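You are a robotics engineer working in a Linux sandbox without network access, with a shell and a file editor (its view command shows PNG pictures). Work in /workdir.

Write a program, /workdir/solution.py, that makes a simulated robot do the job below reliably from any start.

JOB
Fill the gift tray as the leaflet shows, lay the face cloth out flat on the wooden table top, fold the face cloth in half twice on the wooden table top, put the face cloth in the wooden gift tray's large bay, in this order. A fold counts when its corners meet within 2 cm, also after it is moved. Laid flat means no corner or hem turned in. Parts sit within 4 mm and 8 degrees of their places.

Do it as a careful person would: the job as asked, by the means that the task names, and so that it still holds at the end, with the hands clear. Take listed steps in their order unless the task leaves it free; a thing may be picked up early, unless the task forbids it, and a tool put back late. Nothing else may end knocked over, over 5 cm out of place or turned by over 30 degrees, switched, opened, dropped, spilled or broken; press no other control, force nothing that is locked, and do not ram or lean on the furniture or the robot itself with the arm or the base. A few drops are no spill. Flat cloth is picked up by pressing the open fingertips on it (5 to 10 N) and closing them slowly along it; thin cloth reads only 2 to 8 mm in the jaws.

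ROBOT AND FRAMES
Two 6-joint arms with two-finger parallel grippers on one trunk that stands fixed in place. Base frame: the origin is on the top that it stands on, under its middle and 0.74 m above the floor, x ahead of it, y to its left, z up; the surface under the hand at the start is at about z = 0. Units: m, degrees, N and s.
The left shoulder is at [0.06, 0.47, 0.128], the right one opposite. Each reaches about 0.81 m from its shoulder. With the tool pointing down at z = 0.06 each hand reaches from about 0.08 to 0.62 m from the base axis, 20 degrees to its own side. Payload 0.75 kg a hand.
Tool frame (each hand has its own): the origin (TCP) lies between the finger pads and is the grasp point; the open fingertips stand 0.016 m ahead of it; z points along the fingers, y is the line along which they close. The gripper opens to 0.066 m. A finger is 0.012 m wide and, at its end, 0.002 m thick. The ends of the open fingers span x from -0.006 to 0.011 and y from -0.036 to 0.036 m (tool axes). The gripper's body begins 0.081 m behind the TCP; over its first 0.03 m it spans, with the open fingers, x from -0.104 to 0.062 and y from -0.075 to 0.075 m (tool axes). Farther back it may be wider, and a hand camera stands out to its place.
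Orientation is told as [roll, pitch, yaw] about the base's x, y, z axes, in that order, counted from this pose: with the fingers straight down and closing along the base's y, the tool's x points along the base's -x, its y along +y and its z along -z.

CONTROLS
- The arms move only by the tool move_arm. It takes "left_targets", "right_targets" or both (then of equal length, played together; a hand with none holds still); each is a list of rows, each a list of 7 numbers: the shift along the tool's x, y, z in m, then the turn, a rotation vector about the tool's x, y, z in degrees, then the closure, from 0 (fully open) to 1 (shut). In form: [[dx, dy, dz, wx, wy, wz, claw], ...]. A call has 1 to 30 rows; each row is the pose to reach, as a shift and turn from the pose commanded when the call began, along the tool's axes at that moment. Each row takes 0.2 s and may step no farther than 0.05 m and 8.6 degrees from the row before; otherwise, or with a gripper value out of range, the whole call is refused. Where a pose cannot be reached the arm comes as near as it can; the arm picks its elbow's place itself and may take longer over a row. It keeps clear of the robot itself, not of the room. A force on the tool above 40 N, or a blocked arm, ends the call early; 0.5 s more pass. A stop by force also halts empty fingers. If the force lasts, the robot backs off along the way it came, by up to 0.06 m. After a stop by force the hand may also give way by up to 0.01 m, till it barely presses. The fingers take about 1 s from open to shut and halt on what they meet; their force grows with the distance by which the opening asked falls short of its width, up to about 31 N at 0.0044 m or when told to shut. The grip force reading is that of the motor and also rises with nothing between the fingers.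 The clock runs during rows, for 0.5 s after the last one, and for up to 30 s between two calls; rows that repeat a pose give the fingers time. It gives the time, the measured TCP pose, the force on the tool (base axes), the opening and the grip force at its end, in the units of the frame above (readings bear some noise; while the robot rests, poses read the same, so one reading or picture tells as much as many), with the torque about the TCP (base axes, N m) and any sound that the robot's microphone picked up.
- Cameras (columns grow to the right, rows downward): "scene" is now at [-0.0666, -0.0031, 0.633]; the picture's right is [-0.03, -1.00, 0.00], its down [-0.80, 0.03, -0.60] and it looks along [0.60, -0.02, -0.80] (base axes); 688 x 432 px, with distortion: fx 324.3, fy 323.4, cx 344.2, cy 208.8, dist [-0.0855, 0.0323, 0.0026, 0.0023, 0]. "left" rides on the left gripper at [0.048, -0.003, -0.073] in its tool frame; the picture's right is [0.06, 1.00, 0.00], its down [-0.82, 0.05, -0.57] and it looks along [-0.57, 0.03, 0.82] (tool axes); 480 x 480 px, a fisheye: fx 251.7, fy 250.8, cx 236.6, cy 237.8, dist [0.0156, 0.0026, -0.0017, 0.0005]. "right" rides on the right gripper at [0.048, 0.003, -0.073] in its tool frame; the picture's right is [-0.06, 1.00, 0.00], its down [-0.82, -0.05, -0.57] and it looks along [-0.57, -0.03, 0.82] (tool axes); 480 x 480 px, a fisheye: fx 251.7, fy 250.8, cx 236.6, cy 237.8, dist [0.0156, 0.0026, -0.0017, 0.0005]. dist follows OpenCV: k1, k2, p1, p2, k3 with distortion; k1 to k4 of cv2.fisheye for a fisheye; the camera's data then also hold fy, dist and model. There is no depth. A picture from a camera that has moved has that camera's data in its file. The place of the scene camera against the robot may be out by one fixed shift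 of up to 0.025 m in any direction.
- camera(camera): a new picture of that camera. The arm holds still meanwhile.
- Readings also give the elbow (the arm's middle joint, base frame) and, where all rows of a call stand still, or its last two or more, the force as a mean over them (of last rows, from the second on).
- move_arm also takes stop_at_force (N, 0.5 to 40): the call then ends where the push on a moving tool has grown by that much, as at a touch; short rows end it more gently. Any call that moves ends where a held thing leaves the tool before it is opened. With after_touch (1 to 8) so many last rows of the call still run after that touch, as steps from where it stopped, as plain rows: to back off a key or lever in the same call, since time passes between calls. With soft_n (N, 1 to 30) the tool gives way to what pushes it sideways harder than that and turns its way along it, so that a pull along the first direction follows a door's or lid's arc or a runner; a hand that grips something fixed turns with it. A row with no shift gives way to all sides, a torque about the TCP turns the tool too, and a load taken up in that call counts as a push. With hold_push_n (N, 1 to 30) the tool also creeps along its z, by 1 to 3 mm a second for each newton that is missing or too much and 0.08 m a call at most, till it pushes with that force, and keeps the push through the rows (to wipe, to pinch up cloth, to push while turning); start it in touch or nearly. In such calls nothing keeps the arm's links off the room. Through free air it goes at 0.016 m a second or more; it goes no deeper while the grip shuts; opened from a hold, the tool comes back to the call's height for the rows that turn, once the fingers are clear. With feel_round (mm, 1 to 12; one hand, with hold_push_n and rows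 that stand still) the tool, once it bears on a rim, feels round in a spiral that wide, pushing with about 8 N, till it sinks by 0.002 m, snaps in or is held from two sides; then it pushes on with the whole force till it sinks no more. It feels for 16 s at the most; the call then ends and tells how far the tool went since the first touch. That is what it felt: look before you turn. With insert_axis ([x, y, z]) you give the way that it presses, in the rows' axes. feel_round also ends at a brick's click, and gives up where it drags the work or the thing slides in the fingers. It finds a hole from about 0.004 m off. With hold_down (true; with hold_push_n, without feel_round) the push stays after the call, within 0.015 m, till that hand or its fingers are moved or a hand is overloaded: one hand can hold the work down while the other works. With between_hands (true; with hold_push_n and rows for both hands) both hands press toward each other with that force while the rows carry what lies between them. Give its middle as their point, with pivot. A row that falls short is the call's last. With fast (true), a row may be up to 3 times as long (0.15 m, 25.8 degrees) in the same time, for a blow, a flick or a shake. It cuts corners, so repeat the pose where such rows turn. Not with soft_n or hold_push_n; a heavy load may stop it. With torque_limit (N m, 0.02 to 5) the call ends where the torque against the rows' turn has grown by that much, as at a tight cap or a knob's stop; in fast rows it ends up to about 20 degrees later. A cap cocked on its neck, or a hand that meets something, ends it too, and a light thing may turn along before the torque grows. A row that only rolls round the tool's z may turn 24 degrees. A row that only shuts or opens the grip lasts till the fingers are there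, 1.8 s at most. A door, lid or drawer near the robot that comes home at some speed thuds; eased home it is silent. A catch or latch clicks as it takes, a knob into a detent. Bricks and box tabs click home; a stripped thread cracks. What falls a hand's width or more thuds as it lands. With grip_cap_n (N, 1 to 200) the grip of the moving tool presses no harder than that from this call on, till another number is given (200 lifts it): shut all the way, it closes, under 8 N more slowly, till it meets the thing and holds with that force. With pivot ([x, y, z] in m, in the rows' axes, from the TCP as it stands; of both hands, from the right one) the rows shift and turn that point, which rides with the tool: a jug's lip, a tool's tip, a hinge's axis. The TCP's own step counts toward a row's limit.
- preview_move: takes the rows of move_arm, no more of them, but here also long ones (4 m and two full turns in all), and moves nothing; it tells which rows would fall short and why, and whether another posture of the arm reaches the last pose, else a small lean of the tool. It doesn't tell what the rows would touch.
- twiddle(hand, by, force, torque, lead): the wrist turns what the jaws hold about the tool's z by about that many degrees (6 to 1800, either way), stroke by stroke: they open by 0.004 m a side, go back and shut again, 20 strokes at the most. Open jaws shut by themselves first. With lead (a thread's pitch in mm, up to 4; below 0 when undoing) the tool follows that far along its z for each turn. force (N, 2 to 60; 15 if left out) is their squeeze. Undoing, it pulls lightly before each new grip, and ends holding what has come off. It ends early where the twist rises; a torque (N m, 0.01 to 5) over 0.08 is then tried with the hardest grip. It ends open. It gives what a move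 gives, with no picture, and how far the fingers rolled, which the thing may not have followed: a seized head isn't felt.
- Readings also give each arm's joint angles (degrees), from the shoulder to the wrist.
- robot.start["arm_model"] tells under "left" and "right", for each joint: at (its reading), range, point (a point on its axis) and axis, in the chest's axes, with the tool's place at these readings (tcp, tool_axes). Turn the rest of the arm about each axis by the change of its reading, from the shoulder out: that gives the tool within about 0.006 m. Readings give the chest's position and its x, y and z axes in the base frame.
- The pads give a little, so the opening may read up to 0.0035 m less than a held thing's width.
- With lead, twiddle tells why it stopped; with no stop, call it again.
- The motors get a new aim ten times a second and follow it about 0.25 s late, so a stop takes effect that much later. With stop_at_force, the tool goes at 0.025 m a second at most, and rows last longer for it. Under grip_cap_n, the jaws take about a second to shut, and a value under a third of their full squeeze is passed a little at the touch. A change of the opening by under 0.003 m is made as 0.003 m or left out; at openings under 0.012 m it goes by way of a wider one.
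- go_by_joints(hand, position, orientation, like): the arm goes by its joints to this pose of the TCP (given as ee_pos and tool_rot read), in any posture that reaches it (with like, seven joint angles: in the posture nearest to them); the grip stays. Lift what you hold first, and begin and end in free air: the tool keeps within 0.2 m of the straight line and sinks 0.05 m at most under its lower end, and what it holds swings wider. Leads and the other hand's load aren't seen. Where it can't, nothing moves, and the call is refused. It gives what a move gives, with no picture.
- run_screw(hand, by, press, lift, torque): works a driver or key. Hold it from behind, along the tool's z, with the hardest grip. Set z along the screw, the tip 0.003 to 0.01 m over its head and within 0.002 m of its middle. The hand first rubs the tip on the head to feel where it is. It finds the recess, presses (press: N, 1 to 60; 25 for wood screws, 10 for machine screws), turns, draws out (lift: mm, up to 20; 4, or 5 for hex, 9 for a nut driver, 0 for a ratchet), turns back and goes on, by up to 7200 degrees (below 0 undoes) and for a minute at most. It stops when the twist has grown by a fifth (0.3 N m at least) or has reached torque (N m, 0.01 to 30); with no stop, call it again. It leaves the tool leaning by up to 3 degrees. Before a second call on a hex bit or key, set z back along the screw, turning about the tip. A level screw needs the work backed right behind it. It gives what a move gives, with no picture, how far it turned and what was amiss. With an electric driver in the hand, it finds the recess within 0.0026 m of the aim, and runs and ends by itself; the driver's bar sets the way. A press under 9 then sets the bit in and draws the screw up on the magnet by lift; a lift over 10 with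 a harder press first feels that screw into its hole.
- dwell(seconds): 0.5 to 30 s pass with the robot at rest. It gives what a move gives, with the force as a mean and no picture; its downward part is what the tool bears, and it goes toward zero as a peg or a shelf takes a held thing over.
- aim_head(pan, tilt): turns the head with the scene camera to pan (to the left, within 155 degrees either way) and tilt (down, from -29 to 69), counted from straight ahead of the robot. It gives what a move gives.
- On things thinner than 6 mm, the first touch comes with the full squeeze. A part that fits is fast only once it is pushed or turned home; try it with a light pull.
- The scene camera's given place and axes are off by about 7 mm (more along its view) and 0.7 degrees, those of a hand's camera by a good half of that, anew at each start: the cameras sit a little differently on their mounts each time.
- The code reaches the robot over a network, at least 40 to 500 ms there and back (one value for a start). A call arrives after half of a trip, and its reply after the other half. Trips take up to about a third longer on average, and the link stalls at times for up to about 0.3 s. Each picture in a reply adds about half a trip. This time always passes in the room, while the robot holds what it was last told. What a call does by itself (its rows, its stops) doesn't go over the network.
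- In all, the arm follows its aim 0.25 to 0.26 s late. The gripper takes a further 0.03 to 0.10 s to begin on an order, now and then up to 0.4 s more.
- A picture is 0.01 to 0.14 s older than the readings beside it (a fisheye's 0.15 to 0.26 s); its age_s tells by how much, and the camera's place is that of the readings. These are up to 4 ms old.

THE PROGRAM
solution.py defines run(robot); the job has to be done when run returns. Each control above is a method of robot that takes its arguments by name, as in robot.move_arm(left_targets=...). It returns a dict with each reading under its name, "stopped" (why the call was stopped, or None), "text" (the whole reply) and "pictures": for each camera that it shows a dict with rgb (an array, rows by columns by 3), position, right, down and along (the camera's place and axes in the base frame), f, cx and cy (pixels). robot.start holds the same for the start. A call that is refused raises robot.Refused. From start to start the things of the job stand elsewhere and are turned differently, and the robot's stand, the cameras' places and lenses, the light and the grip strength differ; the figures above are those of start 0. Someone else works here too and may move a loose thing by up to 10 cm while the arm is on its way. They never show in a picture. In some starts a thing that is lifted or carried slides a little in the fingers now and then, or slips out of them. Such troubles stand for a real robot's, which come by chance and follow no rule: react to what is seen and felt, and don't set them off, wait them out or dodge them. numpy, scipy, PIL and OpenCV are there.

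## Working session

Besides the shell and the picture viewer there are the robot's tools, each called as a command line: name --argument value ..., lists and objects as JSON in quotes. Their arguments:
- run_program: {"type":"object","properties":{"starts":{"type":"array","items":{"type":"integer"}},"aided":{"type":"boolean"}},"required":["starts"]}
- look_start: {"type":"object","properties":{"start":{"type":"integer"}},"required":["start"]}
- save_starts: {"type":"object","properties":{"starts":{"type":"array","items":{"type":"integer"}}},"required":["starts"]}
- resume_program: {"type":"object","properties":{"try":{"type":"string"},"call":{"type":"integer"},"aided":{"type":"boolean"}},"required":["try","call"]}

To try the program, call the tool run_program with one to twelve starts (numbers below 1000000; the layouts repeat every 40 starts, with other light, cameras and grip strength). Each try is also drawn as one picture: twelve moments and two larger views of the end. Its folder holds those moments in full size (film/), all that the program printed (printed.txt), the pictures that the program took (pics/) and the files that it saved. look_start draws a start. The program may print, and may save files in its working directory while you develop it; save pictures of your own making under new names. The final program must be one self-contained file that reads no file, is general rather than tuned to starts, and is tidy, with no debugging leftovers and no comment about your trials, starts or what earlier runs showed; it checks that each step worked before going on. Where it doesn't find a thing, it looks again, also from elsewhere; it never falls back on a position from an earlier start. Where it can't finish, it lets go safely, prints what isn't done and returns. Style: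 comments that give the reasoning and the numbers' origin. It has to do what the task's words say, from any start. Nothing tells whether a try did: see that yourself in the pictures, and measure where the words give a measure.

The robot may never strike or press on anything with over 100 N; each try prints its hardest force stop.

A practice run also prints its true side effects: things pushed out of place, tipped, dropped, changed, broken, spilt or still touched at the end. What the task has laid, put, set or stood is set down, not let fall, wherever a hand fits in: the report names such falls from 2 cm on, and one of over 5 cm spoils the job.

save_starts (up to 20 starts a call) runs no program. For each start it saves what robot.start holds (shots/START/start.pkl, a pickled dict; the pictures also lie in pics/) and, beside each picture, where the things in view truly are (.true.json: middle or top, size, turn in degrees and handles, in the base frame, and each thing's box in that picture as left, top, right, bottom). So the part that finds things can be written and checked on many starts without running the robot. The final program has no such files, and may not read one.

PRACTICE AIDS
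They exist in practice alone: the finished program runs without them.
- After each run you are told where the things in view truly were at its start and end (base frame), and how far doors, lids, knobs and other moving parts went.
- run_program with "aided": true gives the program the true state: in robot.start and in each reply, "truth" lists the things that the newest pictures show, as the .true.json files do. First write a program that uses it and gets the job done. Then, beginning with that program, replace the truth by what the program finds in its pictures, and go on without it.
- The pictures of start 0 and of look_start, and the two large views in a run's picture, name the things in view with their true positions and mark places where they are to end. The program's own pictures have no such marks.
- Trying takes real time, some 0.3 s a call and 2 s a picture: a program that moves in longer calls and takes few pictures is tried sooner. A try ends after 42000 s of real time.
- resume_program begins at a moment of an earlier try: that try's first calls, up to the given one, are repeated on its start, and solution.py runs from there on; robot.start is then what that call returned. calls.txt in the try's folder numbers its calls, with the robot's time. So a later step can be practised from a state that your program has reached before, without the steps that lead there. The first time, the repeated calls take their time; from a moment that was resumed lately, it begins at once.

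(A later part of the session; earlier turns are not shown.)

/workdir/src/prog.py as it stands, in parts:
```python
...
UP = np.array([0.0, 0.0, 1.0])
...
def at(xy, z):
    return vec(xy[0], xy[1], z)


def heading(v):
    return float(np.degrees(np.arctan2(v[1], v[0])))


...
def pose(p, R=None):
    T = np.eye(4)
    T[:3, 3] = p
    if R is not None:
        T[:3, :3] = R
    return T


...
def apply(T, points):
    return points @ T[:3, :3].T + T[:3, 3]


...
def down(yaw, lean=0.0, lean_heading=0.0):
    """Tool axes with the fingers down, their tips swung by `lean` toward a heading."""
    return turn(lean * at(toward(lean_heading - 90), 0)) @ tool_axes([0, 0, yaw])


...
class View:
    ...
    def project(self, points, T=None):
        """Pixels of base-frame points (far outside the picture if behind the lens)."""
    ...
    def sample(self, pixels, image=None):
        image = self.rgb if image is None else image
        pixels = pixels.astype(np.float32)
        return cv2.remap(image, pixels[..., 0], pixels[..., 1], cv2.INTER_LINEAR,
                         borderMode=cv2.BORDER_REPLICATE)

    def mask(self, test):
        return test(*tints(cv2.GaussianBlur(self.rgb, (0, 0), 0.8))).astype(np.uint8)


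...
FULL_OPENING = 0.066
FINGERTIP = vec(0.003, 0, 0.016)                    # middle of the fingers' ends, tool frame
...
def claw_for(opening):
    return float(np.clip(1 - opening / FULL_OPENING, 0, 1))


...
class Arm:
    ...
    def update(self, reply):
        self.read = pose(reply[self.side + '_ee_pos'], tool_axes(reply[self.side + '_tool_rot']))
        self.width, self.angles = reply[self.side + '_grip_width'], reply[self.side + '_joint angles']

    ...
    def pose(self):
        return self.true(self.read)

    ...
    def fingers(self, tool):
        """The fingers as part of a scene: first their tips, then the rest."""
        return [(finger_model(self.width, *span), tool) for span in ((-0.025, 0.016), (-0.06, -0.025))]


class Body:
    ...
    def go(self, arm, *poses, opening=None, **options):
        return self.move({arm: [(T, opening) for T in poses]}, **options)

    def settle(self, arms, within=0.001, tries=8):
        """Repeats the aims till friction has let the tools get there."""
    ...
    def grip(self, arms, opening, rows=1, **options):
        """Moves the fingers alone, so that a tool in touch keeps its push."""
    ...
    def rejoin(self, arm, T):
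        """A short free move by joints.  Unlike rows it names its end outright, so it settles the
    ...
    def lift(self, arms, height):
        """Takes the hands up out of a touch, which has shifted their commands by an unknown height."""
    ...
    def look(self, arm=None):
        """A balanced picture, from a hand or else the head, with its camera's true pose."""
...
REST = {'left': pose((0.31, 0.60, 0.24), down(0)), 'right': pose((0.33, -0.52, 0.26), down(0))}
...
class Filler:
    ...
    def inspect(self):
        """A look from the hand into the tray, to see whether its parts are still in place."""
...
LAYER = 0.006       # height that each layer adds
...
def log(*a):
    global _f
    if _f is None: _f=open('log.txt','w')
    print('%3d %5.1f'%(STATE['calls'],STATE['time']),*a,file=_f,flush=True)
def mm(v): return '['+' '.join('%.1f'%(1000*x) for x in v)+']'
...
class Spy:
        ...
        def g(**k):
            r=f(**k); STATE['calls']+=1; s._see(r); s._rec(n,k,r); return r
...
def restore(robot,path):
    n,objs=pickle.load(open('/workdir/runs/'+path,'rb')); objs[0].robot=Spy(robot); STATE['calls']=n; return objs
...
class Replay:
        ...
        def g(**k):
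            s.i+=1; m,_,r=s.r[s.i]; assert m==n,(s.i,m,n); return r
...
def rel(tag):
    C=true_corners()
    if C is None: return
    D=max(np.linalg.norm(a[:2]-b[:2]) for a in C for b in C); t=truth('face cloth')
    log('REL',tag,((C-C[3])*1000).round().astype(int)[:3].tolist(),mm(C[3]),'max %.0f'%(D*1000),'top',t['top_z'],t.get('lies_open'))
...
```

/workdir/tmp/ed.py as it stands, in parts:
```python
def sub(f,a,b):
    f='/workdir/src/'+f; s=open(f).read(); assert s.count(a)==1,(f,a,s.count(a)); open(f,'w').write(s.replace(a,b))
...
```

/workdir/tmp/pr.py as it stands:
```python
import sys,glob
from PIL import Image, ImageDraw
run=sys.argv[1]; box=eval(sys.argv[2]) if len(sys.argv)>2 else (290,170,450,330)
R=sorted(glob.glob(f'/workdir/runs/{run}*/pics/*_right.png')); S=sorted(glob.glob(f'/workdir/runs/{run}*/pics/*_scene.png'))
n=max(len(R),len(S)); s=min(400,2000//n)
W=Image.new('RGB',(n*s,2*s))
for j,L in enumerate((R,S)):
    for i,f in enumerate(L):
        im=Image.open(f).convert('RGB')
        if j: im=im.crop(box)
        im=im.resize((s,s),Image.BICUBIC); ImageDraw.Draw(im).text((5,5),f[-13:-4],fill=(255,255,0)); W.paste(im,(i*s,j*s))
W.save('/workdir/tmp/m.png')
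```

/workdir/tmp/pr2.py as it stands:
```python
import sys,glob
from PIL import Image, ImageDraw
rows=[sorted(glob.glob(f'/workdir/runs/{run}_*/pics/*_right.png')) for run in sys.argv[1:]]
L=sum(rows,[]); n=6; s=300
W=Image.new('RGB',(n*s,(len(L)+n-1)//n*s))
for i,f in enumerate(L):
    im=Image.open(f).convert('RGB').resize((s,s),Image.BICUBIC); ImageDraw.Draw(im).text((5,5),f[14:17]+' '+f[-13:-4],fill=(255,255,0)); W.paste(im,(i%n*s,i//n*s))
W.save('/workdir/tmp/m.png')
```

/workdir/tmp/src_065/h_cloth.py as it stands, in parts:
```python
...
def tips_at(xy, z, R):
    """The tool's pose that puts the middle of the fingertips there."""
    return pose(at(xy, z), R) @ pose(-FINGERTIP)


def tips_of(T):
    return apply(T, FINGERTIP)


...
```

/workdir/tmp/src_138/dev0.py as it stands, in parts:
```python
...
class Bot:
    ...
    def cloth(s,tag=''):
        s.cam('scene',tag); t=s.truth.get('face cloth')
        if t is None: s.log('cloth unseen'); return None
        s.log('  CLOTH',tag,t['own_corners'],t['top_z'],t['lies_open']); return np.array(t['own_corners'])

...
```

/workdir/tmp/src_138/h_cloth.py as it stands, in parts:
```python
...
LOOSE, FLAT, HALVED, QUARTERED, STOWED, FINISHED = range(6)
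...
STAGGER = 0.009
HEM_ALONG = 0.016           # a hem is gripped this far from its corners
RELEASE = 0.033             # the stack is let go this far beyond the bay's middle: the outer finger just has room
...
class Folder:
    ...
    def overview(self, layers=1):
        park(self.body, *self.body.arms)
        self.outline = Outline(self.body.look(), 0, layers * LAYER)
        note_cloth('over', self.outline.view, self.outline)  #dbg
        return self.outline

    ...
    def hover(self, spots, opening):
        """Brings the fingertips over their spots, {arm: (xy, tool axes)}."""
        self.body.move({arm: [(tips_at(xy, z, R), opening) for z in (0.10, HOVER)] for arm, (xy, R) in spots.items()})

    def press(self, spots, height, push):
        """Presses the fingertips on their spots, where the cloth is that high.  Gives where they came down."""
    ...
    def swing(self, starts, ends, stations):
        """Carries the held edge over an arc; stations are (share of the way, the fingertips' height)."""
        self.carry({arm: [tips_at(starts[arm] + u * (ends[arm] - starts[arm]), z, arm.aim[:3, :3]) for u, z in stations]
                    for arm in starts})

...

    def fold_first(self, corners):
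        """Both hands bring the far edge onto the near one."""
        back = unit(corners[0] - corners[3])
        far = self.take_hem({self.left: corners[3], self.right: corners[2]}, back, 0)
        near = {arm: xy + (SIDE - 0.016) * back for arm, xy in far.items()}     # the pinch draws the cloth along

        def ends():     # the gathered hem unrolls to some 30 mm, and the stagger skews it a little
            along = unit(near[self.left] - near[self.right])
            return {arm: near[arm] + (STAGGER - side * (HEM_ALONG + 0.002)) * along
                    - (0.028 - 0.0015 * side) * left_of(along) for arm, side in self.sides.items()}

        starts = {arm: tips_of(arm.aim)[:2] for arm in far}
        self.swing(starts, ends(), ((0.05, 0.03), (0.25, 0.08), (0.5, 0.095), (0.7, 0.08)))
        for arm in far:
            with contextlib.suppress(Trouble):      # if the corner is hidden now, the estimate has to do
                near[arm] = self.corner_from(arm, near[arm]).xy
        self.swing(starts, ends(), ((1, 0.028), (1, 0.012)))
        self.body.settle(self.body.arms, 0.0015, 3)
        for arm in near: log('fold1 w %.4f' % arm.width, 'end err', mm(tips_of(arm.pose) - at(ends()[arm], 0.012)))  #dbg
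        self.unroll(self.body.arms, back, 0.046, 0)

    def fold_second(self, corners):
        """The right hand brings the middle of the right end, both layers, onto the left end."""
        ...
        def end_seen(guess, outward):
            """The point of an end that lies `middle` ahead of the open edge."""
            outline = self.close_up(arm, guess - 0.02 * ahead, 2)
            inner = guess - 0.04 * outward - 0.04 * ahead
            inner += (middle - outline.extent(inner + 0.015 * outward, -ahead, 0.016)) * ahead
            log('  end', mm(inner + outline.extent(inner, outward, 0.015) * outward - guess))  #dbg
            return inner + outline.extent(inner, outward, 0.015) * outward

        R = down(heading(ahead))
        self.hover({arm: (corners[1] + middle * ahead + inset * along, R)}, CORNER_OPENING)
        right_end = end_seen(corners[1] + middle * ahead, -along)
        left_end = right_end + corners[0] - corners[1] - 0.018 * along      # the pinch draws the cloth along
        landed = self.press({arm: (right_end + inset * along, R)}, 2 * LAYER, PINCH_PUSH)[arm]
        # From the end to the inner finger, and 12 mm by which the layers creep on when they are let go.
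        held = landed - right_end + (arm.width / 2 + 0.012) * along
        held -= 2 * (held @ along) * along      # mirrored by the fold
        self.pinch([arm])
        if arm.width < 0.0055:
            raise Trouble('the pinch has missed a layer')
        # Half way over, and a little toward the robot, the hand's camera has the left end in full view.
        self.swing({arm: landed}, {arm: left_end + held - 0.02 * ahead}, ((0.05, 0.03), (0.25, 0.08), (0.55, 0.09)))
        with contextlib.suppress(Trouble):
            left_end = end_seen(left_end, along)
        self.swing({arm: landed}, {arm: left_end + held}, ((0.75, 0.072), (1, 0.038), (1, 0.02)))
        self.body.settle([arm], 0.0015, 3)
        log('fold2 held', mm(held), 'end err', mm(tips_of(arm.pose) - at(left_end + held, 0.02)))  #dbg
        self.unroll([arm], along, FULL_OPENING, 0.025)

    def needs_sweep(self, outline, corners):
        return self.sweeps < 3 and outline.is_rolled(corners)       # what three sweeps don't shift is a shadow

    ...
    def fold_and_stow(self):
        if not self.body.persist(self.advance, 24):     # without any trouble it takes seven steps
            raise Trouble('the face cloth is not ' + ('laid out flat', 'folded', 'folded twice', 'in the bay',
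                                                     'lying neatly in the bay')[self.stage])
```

View /workdir/tmp/m.png

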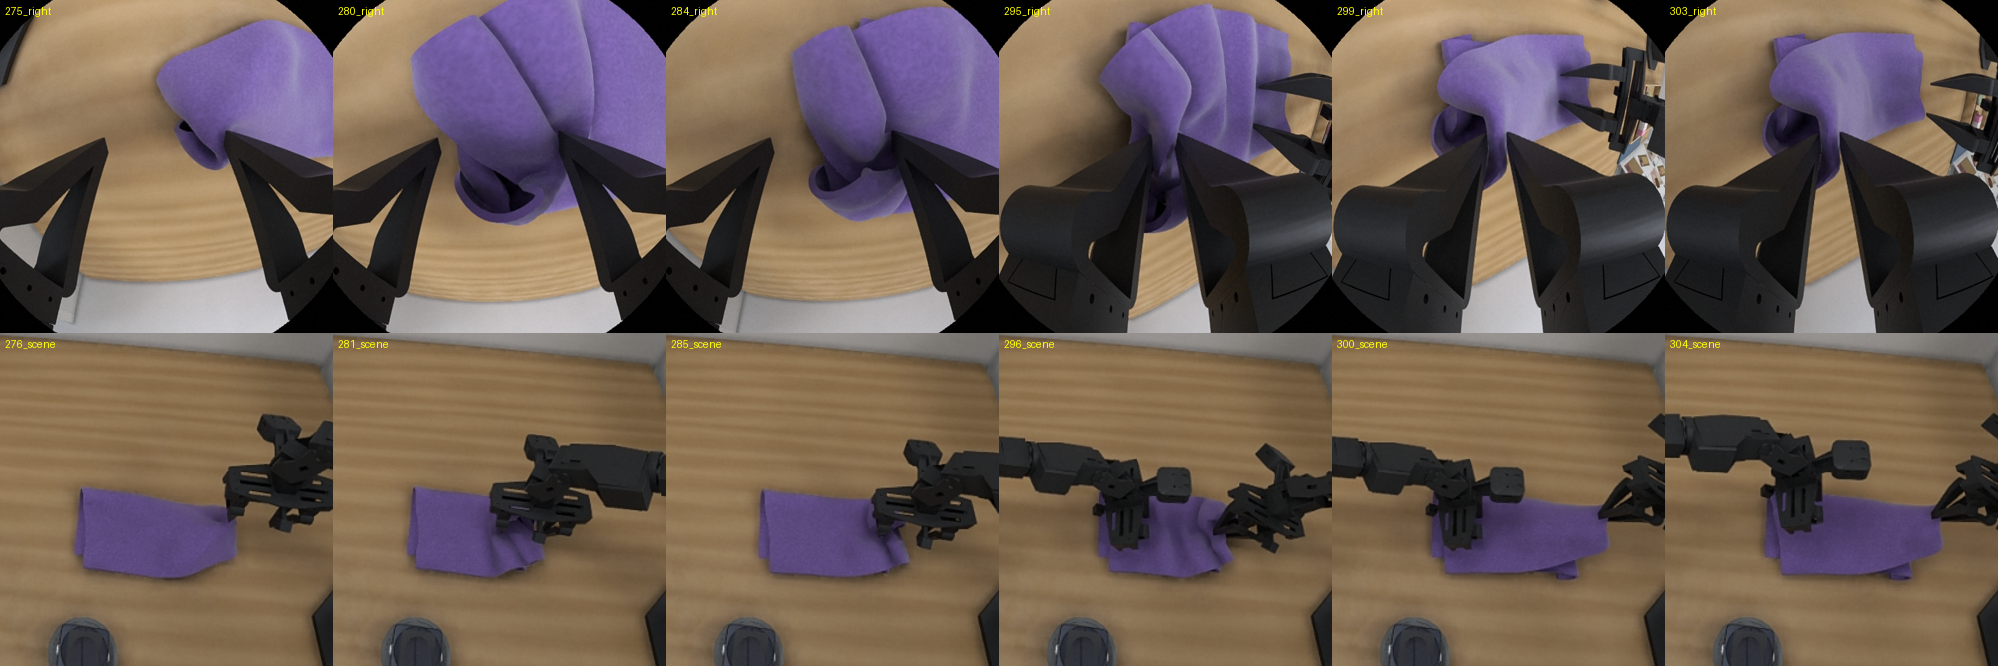

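```bash
cd /workdir && cat > solution.py <<'E'
import numpy as np
def run(robot):
    L=open('/workdir/tmp/queue.txt').read().strip().split('\n'); open('/workdir/tmp/queue.txt','w').write('\n'.join(L[1:])+'\n')
    f=open('log.txt','w'); print('EXP',L[0],file=f)
    S={'claw':0.0}
    def shot(tag=''):
        robot.dwell(seconds=0.5); robot.camera(camera='right'); r=robot.camera(camera='scene')
        t=[t for t in r['truth'] if t['name']=='face cloth'][0]; C=np.array(t['own_corners'])
        print('   ',tag,'top',t['top_z'],((C-C[3])[:3]*1000).round().astype(int).tolist(),C[3],file=f)
    def mv(x=0,y=0,z=0,claw=None,n=3,rot=(0,0,0),**o):   # base axes, mm
        c0=S['claw']; c1=c0 if claw is None else claw; S['claw']=c1
        r=robot.move_arm(right_targets=[[-x*k/n/1000,y*k/n/1000,-z*k/n/1000,-rot[0]*k/n,rot[1]*k/n,-rot[2]*k/n,c0+(c1-c0)*k/n] for k in range(1,n+1)],**o)
        print('mv',r['right_ee_pos'],'w',r['right_grip_width'],r['right_finger_force'],r['right_force'],(r.get('stopped') or '')[:60],file=f)
    exec(L[0]); f.close()
E
cp solution.py tmp/probe_q.py
cat > tmp/queue.txt <<'E'
mv(claw=1,n=6,grip_cap_n=200); mv(n=5); mv(claw=0,n=6); mv(z=60,n=5); shot()
mv(z=-14); mv(n=5,hold_push_n=10); mv(claw=1,n=5,grip_cap_n=18,hold_push_n=10); shot(); mv(z=20); mv(claw=0,n=6); mv(z=60,n=5); shot()
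mv(claw=.8,n=4); mv(rot=(12,0,0),z=-14); mv(n=5,hold_push_n=10); mv(claw=0,n=6,hold_push_n=10); shot(); mv(rot=(-12,0,0),z=80,n=7); shot()
E
```

```text
(no output)
```

resume_program --try "139_start209" --call 230 --aided true

```text
start 209: the program ran to its end; ended at 323 s after 7 calls; force stops 0; side effects: face cloth is still touched; picture: runs/148_start209/film.png
truly, at the start (base frame, m): wooden gift tray middle [0.316, 0.44, 0.018], turned -90.0 degrees; slatted soap dish middle [0.486, 0.535, 0.024], turned -90.0 degrees; blossom bath soap middle [0.486, 0.445, 0.021], turned -90.0 degrees; hand balm tin middle [0.465, 0.379, 0.025], turned 169.0 degrees; face cloth middle [0.375, -0.344, 0.007], its own corners [[0.348, -0.389, 0.008], [0.478, -0.527, 0.024], [0.301, -0.294, 0.008], [0.31, -0.154, 0.003]], 62% lying open; wooden table top top [0.346, 0.12, 0.0], turned -90.0 degrees; wooden gift tray's large bay top [0.316, 0.487, 0.006], turned -90.0 degrees; gift board middle [0.486, 0.45, 0.004], turned -90.0 degrees
truly, at the end (base frame, m): wooden gift tray middle [0.318, 0.44, 0.018], turned -90.0 degrees; slatted soap dish middle [0.355, 0.341, 0.022], turned -90.0 degrees; blossom bath soap middle [0.356, 0.341, 0.045], turned -90.0 degrees; hand balm tin middle [0.264, 0.341, 0.023], turned 172.0 degrees; face cloth middle [0.222, 0.046, 0.019], its own corners [[0.155, 0.031, 0.021], [0.158, 0.022, 0.037], [0.14, 0.111, 0.016], [0.147, 0.098, 0.003]], 26% lying open; wooden table top top [0.346, 0.12, 0.0], turned -90.0 degrees; wooden gift tray's large bay top [0.318, 0.487, 0.006], turned -90.0 degrees; gift board middle [0.486, 0.45, 0.004], turned -90.0 degrees; bath gift leaflet middle [0.636, 0.55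, 0.133], turned -90.0 degrees
```

resume_program --try "139_start209" --call 230 --aided true

```text
start 209: the program ran to its end; ended at 333 s after 12 calls; force stops 0; side effects: face cloth is still touched; picture: runs/149_start209/film.png
truly, at the start (base frame, m): wooden gift tray middle [0.316, 0.44, 0.018], turned -90.0 degrees; slatted soap dish middle [0.486, 0.535, 0.024], turned -90.0 degrees; blossom bath soap middle [0.486, 0.445, 0.021], turned -90.0 degrees; hand balm tin middle [0.465, 0.379, 0.025], turned 169.0 degrees; face cloth middle [0.375, -0.344, 0.007], its own corners [[0.348, -0.389, 0.008], [0.478, -0.527, 0.024], [0.301, -0.294, 0.008], [0.31, -0.154, 0.003]], 62% lying open; wooden table top top [0.346, 0.12, 0.0], turned -90.0 degrees; wooden gift tray's large bay top [0.316, 0.487, 0.006], turned -90.0 degrees; gift board middle [0.486, 0.45, 0.004], turned -90.0 degrees
truly, at the end (base frame, m): wooden gift tray middle [0.318, 0.44, 0.018], turned -90.0 degrees; slatted soap dish middle [0.355, 0.341, 0.022], turned -90.0 degrees; blossom bath soap middle [0.356, 0.341, 0.045], turned -90.0 degrees; hand balm tin middle [0.264, 0.341, 0.023], turned 172.0 degrees; face cloth middle [0.22, 0.05, 0.022], its own corners [[0.149, 0.099, 0.049], [0.161, 0.114, 0.061], [0.136, 0.111, 0.016], [0.143, 0.1, 0.003]], 26% lying open; wooden table top top [0.346, 0.12, 0.0], turned -90.0 degrees; wooden gift tray's large bay top [0.318, 0.487, 0.006], turned -90.0 degrees; gift board middle [0.486, 0.45, 0.004], turned -90.0 degrees; bath gift leaflet middle [0.636, 0.55, 0.133], turned -90.0 degrees
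```

resume_program --try "139_start209" --call 230 --aided true

```text
start 209: the program ran to its end; ended at 326 s after 11 calls; force stops 0; side effects: none; picture: runs/150_start209/film.png
truly, at the start (base frame, m): wooden gift tray middle [0.316, 0.44, 0.018], turned -90.0 degrees; slatted soap dish middle [0.486, 0.535, 0.024], turned -90.0 degrees; blossom bath soap middle [0.486, 0.445, 0.021], turned -90.0 degrees; hand balm tin middle [0.465, 0.379, 0.025], turned 169.0 degrees; face cloth middle [0.375, -0.344, 0.007], its own corners [[0.348, -0.389, 0.008], [0.478, -0.527, 0.024], [0.301, -0.294, 0.008], [0.31, -0.154, 0.003]], 62% lying open; wooden table top top [0.346, 0.12, 0.0], turned -90.0 degrees; wooden gift tray's large bay top [0.316, 0.487, 0.006], turned -90.0 degrees; gift board middle [0.486, 0.45, 0.004], turned -90.0 degrees
truly, at the end (base frame, m): wooden gift tray middle [0.318, 0.44, 0.018], turned -90.0 degrees; slatted soap dish middle [0.355, 0.341, 0.022], turned -90.0 degrees; blossom bath soap middle [0.356, 0.341, 0.045], turned -90.0 degrees; hand balm tin middle [0.264, 0.341, 0.023], turned 172.0 degrees; face cloth middle [0.217, 0.027, 0.013], its own corners [[0.133, 0.075, 0.024], [0.13, 0.087, 0.018], [0.132, 0.086, 0.009], [0.142, 0.074, 0.003]], 28% lying open; wooden table top top [0.346, 0.12, 0.0], turned -90.0 degrees; wooden gift tray's large bay top [0.318, 0.487, 0.006], turned -90.0 degrees; gift board middle [0.486, 0.45, 0.004], turned -90.0 degrees; bath gift leaflet middle [0.636, 0.55, 0.133], turned -90.0 degrees
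```

```bash
cd /workdir && cat runs/14[89]_*/log.txt runs/150_*/log.txt; python3 tmp/pr2.py 148 149 150
```

```text
EXP mv(claw=1,n=6,grip_cap_n=200); mv(n=5); mv(claw=0,n=6); mv(z=60,n=5); shot()
mv [0.2232, 0.0374, 0.0363] w 0.0085 18.1 [-2.0, -6.0, 2.1] 
mv [0.2232, 0.0374, 0.0363] w 0.0085 18.3 [-1.6, -6.0, 1.8] 
mv [0.2233, 0.0376, 0.0363] w 0.0653 0.0 [3.2, 7.8, 1.7] 
mv [0.2229, 0.0365, 0.0765] w 0.0655 0.1 [2.0, 1.7, -4.8] 
     top 0.07 [[8, -67, 18], [11, -76, 34], [-7, 13, 13]] [0.147 0.098 0.003]
EXP mv(z=-14); mv(n=5,hold_push_n=10); mv(claw=1,n=5,grip_cap_n=18,hold_push_n=10); shot(); mv(z=20); mv(claw=0,n=6); mv(z=60,n=5); shot()
mv [0.2252, 0.0401, 0.0308] w 0.0655 0.1 [1.3, 0.4, 10.9] 
mv [0.2253, 0.0406, 0.0304] w 0.0655 0.1 [0.2, -1.2, 12.3] 
mv [0.2245, 0.0431, 0.0295] w 0.018 13.9 [0.0, -2.2, 11.9] 
     top 0.067 [[-4, -51, 60], [2, -21, 53], [-3, 12, 17]] [0.155 0.108 0.003]
mv [0.2225, 0.039, 0.0327] w 0.0158 15.6 [0.2, -0.9, 0.5] 
mv [0.2218, 0.0379, 0.0335] w 0.0653 0.1 [-0.3, -1.5, 2.1] 
mv [0.2231, 0.0365, 0.0803] w 0.0659 0.0 [0.9, 1.2, -5.2] 
     top 0.092 [[6, -1, 46], [17, 14, 59], [-7, 11, 13]] [0.143 0.1   0.003]
EXP mv(claw=.8,n=4); mv(rot=(12,0,0),z=-14); mv(n=5,hold_push_n=10); mv(claw=0,n=6,hold_push_n=10); shot(); mv(rot=(-12,0,0),z=80,n=7); shot()
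mv [0.2232, 0.0374, 0.0363] w 0.0133 3.5 [-1.5, -6.4, 2.4] 
mv [0.225, 0.0399, 0.0293] w 0.0135 3.3 [2.2, 3.2, 12.0] 
mv [0.2248, 0.0405, 0.0293] w 0.0135 3.7 [1.4, 1.1, 12.3] 
mv [0.2224, 0.0475, 0.0351] w 0.0646 0.0 [1.5, 4.9, 13.6] 
     top 0.062 [[7, -79, 18], [1, -63, 30], [-8, 11, 13]] [0.145 0.088 0.003]
mv [0.225, 0.0201, 0.0949] w 0.0661 0.1 [-3.6, -11.4, -1.3] 
     top 0.045 [[-9, 1, 21], [-12, 13, 15], [-10, 12, 6]] [0.142 0.074 0.003]
```

View /workdir/tmp/m.png

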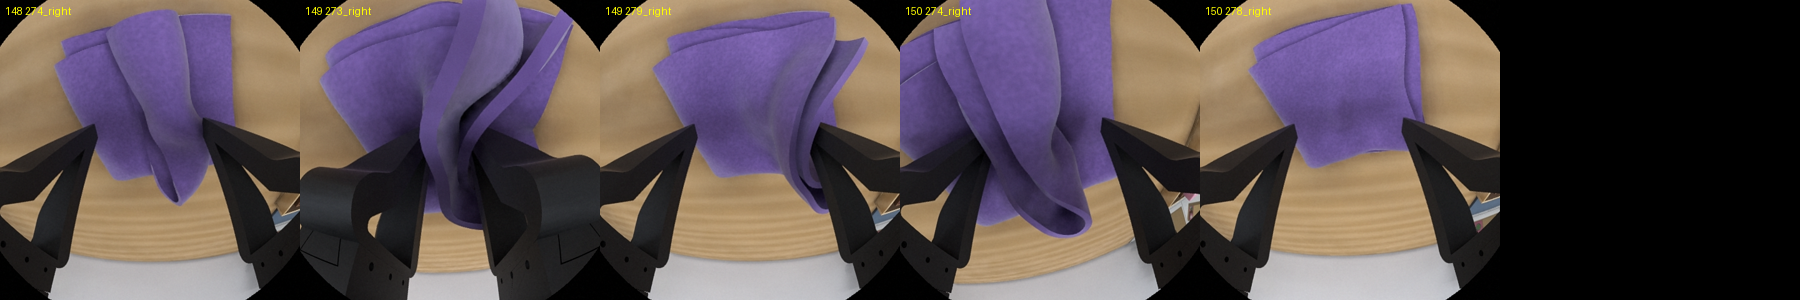

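```bash
cd /workdir
sed -n 103,173p src/a_geom.py; grep -n "def is_purple" -A4 src/*_*.py
```

```text
# ----------------------------------------------------------------------------
# Pictures
# ----------------------------------------------------------------------------
def tints(rgb):
    """Redness and blueness (logs of the ratios to green, blind to shade) and the light."""
    rgb = rgb + 4
    return np.log(rgb[..., 0] / rgb[..., 1]), np.log(rgb[..., 2] / rgb[..., 1]), rgb.max(-1)


class View:
    """One picture with its lens and the pose of its camera."""

    def __init__(self, picture):
        self.rgb = np.asarray(picture['rgb'], np.float32)
        axes = np.column_stack([picture['right'], picture['down'], picture['along']])
        self.told = pose(picture['position'], Rotation.from_matrix(axes).as_matrix())
        self.T = self.told.copy()
        self.focal = vec(picture['f'], picture.get('fy', picture['f']))
        self.centre = vec(picture['cx'], picture['cy'])
        self.K = np.array([[self.focal[0], 0, self.centre[0]],
                           [0, self.focal[1], self.centre[1]], [0, 0, 1]])
        self.fisheye = 'fish' in str(picture.get('model'))
        self.dist = vec(*picture.get('dist', [0] * 5))
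        self.fingers = []       # those of the hand that carries the camera, as part of a scene

    def project(self, points, T=None):
        """Pixels of base-frame points (far outside the picture if behind the lens)."""
        T = self.T if T is None else T
        c = (points - T[:3, 3]) @ T[:3, :3]
        xy, z = c[..., :2], c[..., 2:]
        if self.fisheye:
            r = np.maximum(np.linalg.norm(xy, axis=-1, keepdims=True), 1e-9)
            a = np.minimum(np.arctan2(r, z), 1.5)
            m = xy / r * a * np.polyval([*self.dist[3::-1], 1], a * a)
        else:
            k1, k2, p1, p2, k3 = self.dist
            xy = np.clip(xy / np.maximum(z, 1e-6), -1.6, 1.6)
            x, y = xy[..., :1], xy[..., 1:]
            r2 = x * x + y * y
            m = xy * np.polyval([k3, k2, k1, 1], r2) + np.concatenate(
                [2 * p1 * x * y + p2 * (r2 + 2 * x * x), p1 * (r2 + 2 * y * y) + 2 * p2 * x * y], -1)
        return m * self.focal + self.centre

    def rays(self, pixels):
        """Unit directions of pixels in the base frame."""
        pixels = np.asarray(pixels, float).reshape(-1, 1, 2)
        undistort = cv2.fisheye.undistortPoints if self.fisheye else cv2.undistortPoints
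        m = undistort(pixels, self.K, self.dist)[:, 0] if len(pixels) else pixels[:, 0]
        return unit(np.column_stack([m, np.ones(len(m))])) @ self.T[:3, :3].T

    def on_level(self, pixels, z):
        """Where the pixels' rays meet the level plane at height z."""
        d, c = self.rays(pixels), self.T[:3, 3]
        return c + d * ((z - c[2]) / np.minimum(d[:, 2:], -1e-3))

    def shows(self, pixels, margin=4):
        h, w = self.rgb.shape[:2]
        u, v = pixels[..., 0], pixels[..., 1]
        inside = (u > margin) & (v > margin) & (u < w - 1 - margin) & (v < h - 1 - margin)
        if self.fisheye:        # the lens's image circle ends 1.07 rad off its axis
            inside &= np.linalg.norm((pixels - self.centre) / self.focal, axis=-1) < 1.05
        return inside

    def sample(self, pixels, image=None):
        image = self.rgb if image is None else image
        pixels = pixels.astype(np.float32)
        return cv2.remap(image, pixels[..., 0], pixels[..., 1], cv2.INTER_LINEAR,
                         borderMode=cv2.BORDER_REPLICATE)

    def mask(self, test):
        return test(*tints(cv2.GaussianBlur(self.rgb, (0, 0), 0.8))).astype(np.uint8)
src/c_things.py:44:def is_purple(red, blue, light):
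src/c_things.py-45-    return (blue > 0.18) & (red > 0.03) & (blue > red + 0.04) & (light > 35)
src/c_things.py-46-
src/c_things.py-47-
src/c_things.py-48-# Tray frame: origin on the table under its middle, x along it toward the insert,
```

```bash
cd /workdir/tmp && python3 - <<'E'
from ed import *
F='h_cloth.py'
import inspect; print(inspect.getsource(sub))
E
```

```text
def sub(f,a,b):
    f='/workdir/src/'+f; s=open(f).read(); assert s.count(a)==1,(f,a,s.count(a)); open(f,'w').write(s.replace(a,b))
```

```bash
cd /workdir/tmp && python3 - <<'E'
from ed import *
F='h_cloth.py'
sub(F,'''    def fold_first(self, corners):''','''    def is_caught(self, arm):
        """Whether the cloth has come up with the left one of the open fingers.  Beyond a fold's end the
        hand's camera should see bare table beside its tip."""
        view = self.body.look(arm)
        beside = FINGERTIP + [[(x, arm.width / 2 - y, 0) for x in (-0.004, 0, 0.004) for y in (0.004, 0.007, 0.01)]]
        log('  caught', view.sample(view.project(apply(view.tool, FINGERTIP + [[(0, arm.width / 2 - y, 0) for y in np.arange(0.004, 0.06, 0.003)]])), view.mask(is_purple))[0])  #dbg
        return view.sample(view.project(apply(view.tool, beside)), view.mask(is_purple)).mean() > 0.5

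    def unhook(self, arm, along):
        """Leans the shut hand so that the right finger pins the cloth; opening then draws the left one out of it."""
        leaning = down(heading(along) - 90, 12, heading(along))
        self.press({arm: (tips_of(arm.aim)[:2], leaning)}, 3 * LAYER, 10)
        self.body.grip([arm], FULL_OPENING, 6, hold_push_n=10)
        self.body.lift([arm], 0.06)

    def fold_first(self, corners):''')
sub(F,'''        R = down(heading(ahead))
        self.hover({arm: (corners[1]''','''        def lay_over(*rising):
            """Half way over, and a little toward the robot, the hand's camera has the left end in full view."""
            goal = left_end + held
            self.swing({arm: landed}, {arm: goal - 0.02 * ahead}, (*rising, (0.55, 0.09)))
            with contextlib.suppress(Trouble):
                goal = end_seen(left_end, along) + held
            self.swing({arm: landed}, {arm: goal}, ((0.75, 0.072), (1, 0.038), (1, 0.02)))
            self.body.settle([arm], 0.0015, 3)
            log('fold2 held', mm(held), 'end err', mm(tips_of(arm.pose) - at(goal, 0.02)))  #dbg

        R = down(heading(ahead))
        self.hover({arm: (corners[1]''')
s=open('/workdir/src/'+F).read()
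a=s.index("        # Half way over, and a little"); b=s.index("    def needs_sweep")
s=s[:a]+'''        lay_over((0.05, 0.03), (0.25, 0.08))
        self.unroll([arm], along, FULL_OPENING, 0.025)
        if self.is_caught(arm):     # the thin fingertip that was pressed on the two layers can hook into them
            log('NOTE caught')  #dbg
            self.body.grip([arm], 0, 5)
            lay_over()
            self.unhook(arm, along)

'''+s[b:]
open('/workdir/src/'+F,'w').write(s)
E
cd /workdir && cat >> src/exp.py <<'E'

def snag(robot,shift=(0,0),**g):
    """runs fold_second from just after the jaws opened in 139_start209 (call 230)"""
    body,f,corners=restore(robot,'145_start209/cp_step1.pkl'); arm=body.right; prog.__dict__.update(g)
    body.setbacks=Trouble,robot.Refused,ValueError,cv2.error
    for a in body.arms: a.update(robot.start); a.command=a.read; a.aim=a.pose; a.unsure=False; a.claw=claw_for(a.width)
    body.rejoin(body.left,REST['left']); w=arm.width; arm.width=0.048; corners=corners+shift
    class Fake:
        def extent(s,o,d,within): return 0.032 if within==0.016 else 0.04
    f.hover=lambda *a:None; f.close_up=lambda *a:Fake(); f.press=lambda s,*a:{arm:s[arm][0]}; f.pinch=f.swing=lambda *a:None; body.settle=lambda *a:None
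    def unroll(arms,along,*a):
        for n in 'hover close_up press pinch swing unroll'.split(): delattr(f,n)
        del body.settle; arm.width=w
        body.rejoin(arm,pose(UP*0.012)@arm.pose)
        body.go(arm,pose(at(0.025*along,0.002))@arm.aim,pose(at(0.025*along,0.048))@arm.aim,step=0.012)
    f.unroll=unroll
    f.fold_second(corners); body.look(arm); f.stage=QUARTERED
    if g.get('GO_ON'): f.fold_and_stow()
    else: f.overview(4)
    body.look(); rel('end')
E
python3 build.py dev tmp/main_q.py; echo "snag(robot)" > tmp/queue.txt
```

```text
(no output)
```

resume_program --try "139_start209" --call 230 --aided true

```text
start 209: the program ran to its end; ended at 348 s after 26 calls; force stops 0; side effects: none; picture: runs/151_start209/film.png
truly, at the start (base frame, m): wooden gift tray middle [0.316, 0.44, 0.018], turned -90.0 degrees; slatted soap dish middle [0.486, 0.535, 0.024], turned -90.0 degrees; blossom bath soap middle [0.486, 0.445, 0.021], turned -90.0 degrees; hand balm tin middle [0.465, 0.379, 0.025], turned 169.0 degrees; face cloth middle [0.375, -0.344, 0.007], its own corners [[0.348, -0.389, 0.008], [0.478, -0.527, 0.024], [0.301, -0.294, 0.008], [0.31, -0.154, 0.003]], 62% lying open; wooden table top top [0.346, 0.12, 0.0], turned -90.0 degrees; wooden gift tray's large bay top [0.316, 0.487, 0.006], turned -90.0 degrees; gift board middle [0.486, 0.45, 0.004], turned -90.0 degrees
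truly, at the end (base frame, m): wooden gift tray middle [0.318, 0.44, 0.018], turned -90.0 degrees; slatted soap dish middle [0.355, 0.341, 0.022], turned -90.0 degrees; blossom bath soap middle [0.356, 0.341, 0.045], turned -90.0 degrees; hand balm tin middle [0.264, 0.341, 0.023], turned 172.0 degrees; face cloth middle [0.223, 0.033, 0.016], its own corners [[0.166, -0.021, 0.023], [0.231, 0.004, 0.045], [0.142, 0.11, 0.016], [0.148, 0.098, 0.003]], 28% lying open; wooden table top top [0.346, 0.12, 0.0], turned -90.0 degrees; wooden gift tray's large bay top [0.318, 0.487, 0.006], turned -90.0 degrees; microwave door middle [0.346, -0.804, 0.311], turned to 0.0 degrees (shut 0.0, open 100.0); gift board middle [0.486, 0.45, 0.004], turned -90.0 degrees; bath gift leaflet middle [0.636, 0.55, 0.133], turned -90.0 degrees; top left sink unit drawer middle [0.375, -0.891, 0.047], slid to 0.0 (shut 0.0, open 0.475)
truly, parts that move: top left sink unit drawer slides from 0 (shut) to 475 (open) mm: 0 at the start, 0 to 0 on the way, 0 at the end; microwave door turns from 0 (shut) to 100 (open) degrees: 0 at the start, 0 to 0 on the way, 0 at the end
```

```bash
cd /workdir && cut -c1-170 runs/151*/log.txt; python3 tmp/pr.py 151 "(270,130,490,350)"
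```

```text
  0   0.0 EXP snag(robot)
212 312.1    l rejoin aim [310.0 600.0 240.0] err [0.4 0.4 -0.9](-0.4 0.6 -0.1) w 0.0461 
212 312.1   end [0.0 0.0]
212 312.1   end [0.0 0.0]
212 312.1 fold2 held [0.5 -60.5] end err [-8.0 23.8 -1.9]
213 313.1    r rejoin aim [227.3 42.2 46.1] err [0.4 1.4 -2.2](-0.2 0.1 -0.1) w 0.0661 
214 315.2    r 7 aim [227.1 67.2 94.1] err [1.9 0.1 -8.4](-0.7 0.1 -0.5) w 0.0661 
216 316.3   caught [1 1 1 1 1 1 1 1 1 1 1 1 1 1 1 1 1 1 1]
216 316.3 NOTE caught
218 323.2    r 6 aim [225.1 -70.4 106.0] err [-0.3 3.3 3.0](0.6 -0.2 -0.1) w 0.0022 
220 324.4   see right area 0.0253 c3[141.9 59.8] | true [[161, -25, 33], [208, -102, 16], [142, 121, 16], [149, 109, 3]] 0.38
220 324.4   end [-7.4 52.2]
221 327.2    r 8 aim [228.0 70.6 36.0] err [0.5 -1.4 4.1](0.4 -0.4 -0.0) w 0.0022 
222 328.1    r 1 aim [228.0 70.6 36.0] err [0.4 -1.1 -0.7](-0.1 0.3 0.2) w 0.0022 
222 328.1 fold2 held [0.5 -60.5] end err [0.3 -1.1 -0.7]
223 329.4    r 3 aim [228.1 67.3 47.7] err [1.3 -0.6 -12.0](-0.6 0.3 0.0) w 0.0022 
224 330.3    r 1 aim [228.1 67.3 47.7] err [1.0 -2.2 -8.6](-0.9 0.2 -0.1) w 0.0022 
225 331.3    r 1 aim [228.1 67.3 47.7] err [-1.0 -0.5 -1.9](-0.3 0.0 -0.1) w 0.0022 
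226 332.2    r 1 aim [228.1 67.3 47.7] err [-1.0 1.8 0.8](0.2 0.0 0.5) w 0.0022 
227 333.1    r 1 aim [228.1 67.3 47.7] err [1.5 1.9 2.4](0.6 -0.2 0.1) w 0.0022 
228 334.4    r 3 aim [228.1 67.3 31.7] err [0.5 1.3 9.9](0.8 -0.5 -0.0) w 0.0022 
229 336.0 landed right [1.5 5.2 14.5] [-1.0, -4.4, 9.2]
231 340.2    r rejoin aim [226.5 82.1 94.5] err [1.2 1.0 1.2](-0.1 0.0 -0.1) w 0.0661 
234 346.0    r 18 aim [330.0 -520.0 260.0] err [-1.8 -0.6 5.4](-0.2 -0.8 -0.1) w 0.0661 
235 346.9    r rejoin aim [330.0 -520.0 260.0] err [-0.6 -1.0 3.2](-0.2 -0.3 -0.1) w 0.0661 
236 346.9   see over area 0.0218 c1[53.8 122.8] c2[7.6 -3.2] | true [[166, -21, 23], [231, 4, 45], [142, 110, 16], [148, 98, 3]] 0.28
237 346.9 REL end [[18, -119, 20], [83, -94, 42], [-6, 12, 13]] [148.0 98.0 3.0] max 138 top 0.061 0.28
```

View /workdir/tmp/m.png

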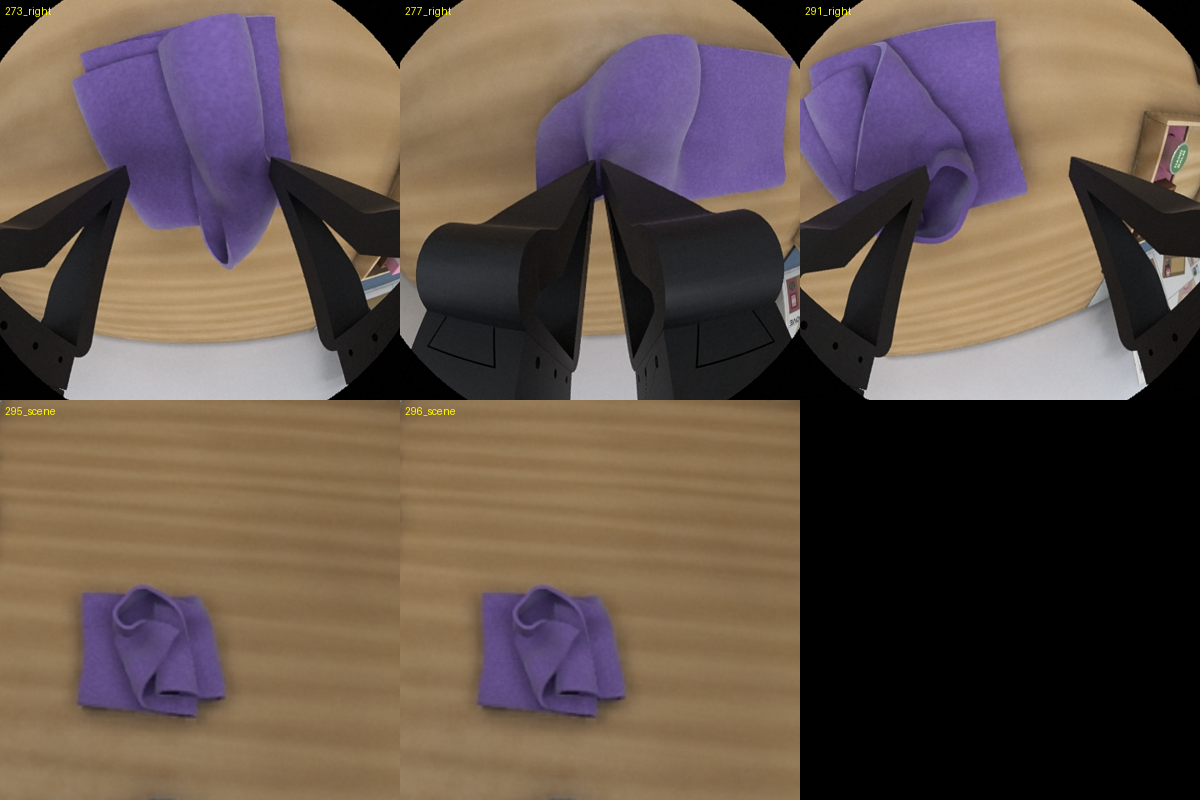

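```bash
cd /workdir/tmp && cp src_138/h_cloth.py ../src/h_cloth.py && python3 - <<'E'
from ed import *
F='h_cloth.py'
sub(F,'''    def fold_first(self, corners):''','''    def is_caught(self, arm):
        """Whether the cloth has come up with the left one of the open fingers.  Beyond a fold's end the
        hand's camera should see bare table beside its tip."""
        view = self.body.look(arm)
        beside = FINGERTIP + [[(x, arm.width / 2 - y, 0) for x in (-0.004, 0, 0.004) for y in (0.004, 0.007, 0.01)]]
        log('  caught', view.sample(view.project(apply(view.tool, FINGERTIP + [[(0, arm.width / 2 - y, 0) for y in np.arange(0.004, 0.06, 0.003)]])), view.mask(is_purple))[0])  #dbg
        return view.sample(view.project(apply(view.tool, beside)), view.mask(is_purple)).mean() > 0.5

    def unhook(self, arm, xy, along):
        """Gathers the hem again and leans the hand, so that the right finger pins the cloth.  Opening the jaws
        then draws the left one out of it."""
        self.body.go(arm, tips_at(xy, 0.02, arm.aim[:3, :3]), step=0.012)
        self.body.grip([arm], 0.013, 4)
        self.body.go(arm, tips_at(xy, 0.01, down(heading(along) - 90, 12, heading(along))), touching=True)
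        for opening in (None, FULL_OPENING):
            self.body.grip([arm], opening, 6, hold_push_n=10)
        self.body.lift([arm], 0.06)

    def fold_first(self, corners):''')
sub(F,'''        self.unroll([arm], along, FULL_OPENING, 0.025)
''','''        self.unroll([arm], along, FULL_OPENING, STROKE)
        if self.is_caught(arm):     # the thin fingertip that was pressed on the two layers can hook into them
            log('NOTE caught')  #dbg
            self.unhook(arm, tips_of(arm.aim)[:2] - BACK * along, along)
''')
sub(F,'''HEM_ALONG = 0.016 ''','''STROKE = BACK = 0.025
HEM_ALONG = 0.016 ''')
E
cd ..; python3 build.py dev tmp/main_q.py; printf 'snag(robot)\nsnag(robot,BACK=0.012)\n' > tmp/queue.txt
```

```text
(no output)
```

resume_program --try "139_start209" --call 230 --aided true

```text
start 209: the program ran to its end; ended at 337 s after 17 calls; force stops 0; side effects: none; picture: runs/152_start209/film.png
truly, at the start (base frame, m): wooden gift tray middle [0.316, 0.44, 0.018], turned -90.0 degrees; slatted soap dish middle [0.486, 0.535, 0.024], turned -90.0 degrees; blossom bath soap middle [0.486, 0.445, 0.021], turned -90.0 degrees; hand balm tin middle [0.465, 0.379, 0.025], turned 169.0 degrees; face cloth middle [0.375, -0.344, 0.007], its own corners [[0.348, -0.389, 0.008], [0.478, -0.527, 0.024], [0.301, -0.294, 0.008], [0.31, -0.154, 0.003]], 62% lying open; wooden table top top [0.346, 0.12, 0.0], turned -90.0 degrees; wooden gift tray's large bay top [0.316, 0.487, 0.006], turned -90.0 degrees; gift board middle [0.486, 0.45, 0.004], turned -90.0 degrees
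truly, at the end (base frame, m): wooden gift tray middle [0.318, 0.44, 0.018], turned -90.0 degrees; slatted soap dish middle [0.355, 0.341, 0.022], turned -90.0 degrees; blossom bath soap middle [0.356, 0.341, 0.045], turned -90.0 degrees; hand balm tin middle [0.264, 0.341, 0.023], turned 172.0 degrees; face cloth middle [0.221, 0.025, 0.015], its own corners [[0.155, 0.013, 0.025], [0.155, 0.022, 0.031], [0.133, 0.073, 0.011], [0.143, 0.061, 0.003]], 25% lying open; wooden table top top [0.346, 0.12, 0.0], turned -90.0 degrees; wooden gift tray's large bay top [0.318, 0.487, 0.006], turned -90.0 degrees; microwave door middle [0.346, -0.804, 0.311], turned to 0.0 degrees (shut 0.0, open 100.0); gift board middle [0.486, 0.45, 0.004], turned -90.0 degrees; bath gift leaflet middle [0.636, 0.55, 0.133], turned -90.0 degrees; top left sink unit drawer middle [0.375, -0.891, 0.047], slid to 0.0 (shut 0.0, open 0.475)
truly, parts that move: top left sink unit drawer slides from 0 (shut) to 475 (open) mm: 0 at the start, 0 to 0 on the way, 0 at the end; microwave door turns from 0 (shut) to 100 (open) degrees: 0 at the start, 0 to 0 on the way, 0 at the end
```

resume_program --try "139_start209" --call 230 --aided true

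```text
start 209: the program ran to its end; ended at 337 s after 17 calls; force stops 0; side effects: none; picture: runs/153_start209/film.png
truly, at the start (base frame, m): wooden gift tray middle [0.316, 0.44, 0.018], turned -90.0 degrees; slatted soap dish middle [0.486, 0.535, 0.024], turned -90.0 degrees; blossom bath soap middle [0.486, 0.445, 0.021], turned -90.0 degrees; hand balm tin middle [0.465, 0.379, 0.025], turned 169.0 degrees; face cloth middle [0.375, -0.344, 0.007], its own corners [[0.348, -0.389, 0.008], [0.478, -0.527, 0.024], [0.301, -0.294, 0.008], [0.31, -0.154, 0.003]], 62% lying open; wooden table top top [0.346, 0.12, 0.0], turned -90.0 degrees; wooden gift tray's large bay top [0.316, 0.487, 0.006], turned -90.0 degrees; gift board middle [0.486, 0.45, 0.004], turned -90.0 degrees
truly, at the end (base frame, m): wooden gift tray middle [0.318, 0.44, 0.018], turned -90.0 degrees; slatted soap dish middle [0.355, 0.341, 0.022], turned -90.0 degrees; blossom bath soap middle [0.356, 0.341, 0.045], turned -90.0 degrees; hand balm tin middle [0.264, 0.341, 0.023], turned 172.0 degrees; face cloth middle [0.221, 0.046, 0.013], its own corners [[0.153, 0.115, 0.019], [0.142, 0.128, 0.003], [0.135, 0.085, 0.013], [0.144, 0.074, 0.003]], 30% lying open; wooden table top top [0.346, 0.12, 0.0], turned -90.0 degrees; wooden gift tray's large bay top [0.318, 0.487, 0.006], turned -90.0 degrees; microwave door middle [0.346, -0.804, 0.311], turned to 0.0 degrees (shut 0.0, open 100.0); gift board middle [0.486, 0.45, 0.004], turned -90.0 degrees; bath gift leaflet middle [0.636, 0.55, 0.133], turned -90.0 degrees; top left sink unit drawer middle [0.375, -0.891, 0.047], slid to 0.0 (shut 0.0, open 0.475)
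truly, parts that move: top left sink unit drawer slides from 0 (shut) to 475 (open) mm: 0 at the start, 0 to 0 on the way, 0 at the end; microwave door turns from 0 (shut) to 100 (open) degrees: 0 at the start, 0 to 0 on the way, 0 at the end
```

```bash
cd /workdir && for r in 152 153; do cut -c1-170 runs/${r}*/log.txt | tail -n +8; done; python3 tmp/pr2.py 152 153
```

```text
216 316.4   caught [1 1 1 1 1 1 1 1 1 1 1 1 1 1 1 1 1 1 1]
216 316.4 NOTE caught
217 318.6    r 6 aim [227.3 42.2 36.0] err [-0.2 3.8 6.1](1.0 -0.1 -0.0) w 0.0661 
219 323.7    r 2 aim [227.5 38.9 25.7] err [1.3 2.4 10.2](1.3 -0.4 -0.3) w 0.0126 
222 329.7    r rejoin aim [228.6 51.5 96.7] err [2.3 -1.5 -3.1](-0.6 -0.1 -0.1) w 0.0659 
225 335.2    r 17 aim [330.0 -520.0 260.0] err [-1.3 2.2 2.8](-0.2 -0.4 -0.0) w 0.0659 
226 336.1    r rejoin aim [330.0 -520.0 260.0] err [-0.2 -2.5 2.5](-0.2 -0.4 0.1) w 0.0659 
227 336.1   see over area 0.0193 c0[152.9 -35.5] c3[124.6 42.1] c2[7.2 -2.4] | true [[155, 13, 25], [155, 22, 31], [133, 73, 11], [143, 61, 3]] 0.25
228 336.1 REL end [[12, -48, 22], [12, -39, 28], [-10, 12, 8]] [143.0 61.0 3.0] max 64 top 0.063 0.25
216 316.4   caught [1 1 1 1 1 1 1 1 1 1 1 1 1 1 1 1 1 1 1]
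216 316.4 NOTE caught
217 318.5    r 5 aim [227.2 55.2 36.0] err [0.2 2.8 1.8](0.4 0.2 0.1) w 0.0661 
219 323.5    r 2 aim [227.4 51.9 25.7] err [0.8 1.8 9.3](1.0 -0.4 -0.3) w 0.0133 
222 329.4    r rejoin aim [227.8 64.5 94.7] err [1.4 -1.2 -1.9](-0.2 -0.3 0.1) w 0.0659 
225 335.2    r 18 aim [330.0 -520.0 260.0] err [-2.5 1.6 1.9](-0.3 -0.6 -0.1) w 0.0659 
226 336.1    r rejoin aim [330.0 -520.0 260.0] err [-0.7 -2.5 -0.1](0.2 -0.2 0.0) w 0.0659 
227 336.1   see over area 0.0229 c3[166.7 -81.4] c0[135.3 18.2] c0[0.2 9.2] | true [[153, 115, 19], [142, 128, 3], [135, 85, 13], [144, 74, 3]] 0.3
228 336.1 REL end [[9, 41, 16], [-2, 54, 0], [-9, 11, 10]] [144.0 74.0 3.0] max 54 top 0.039 0.3
```

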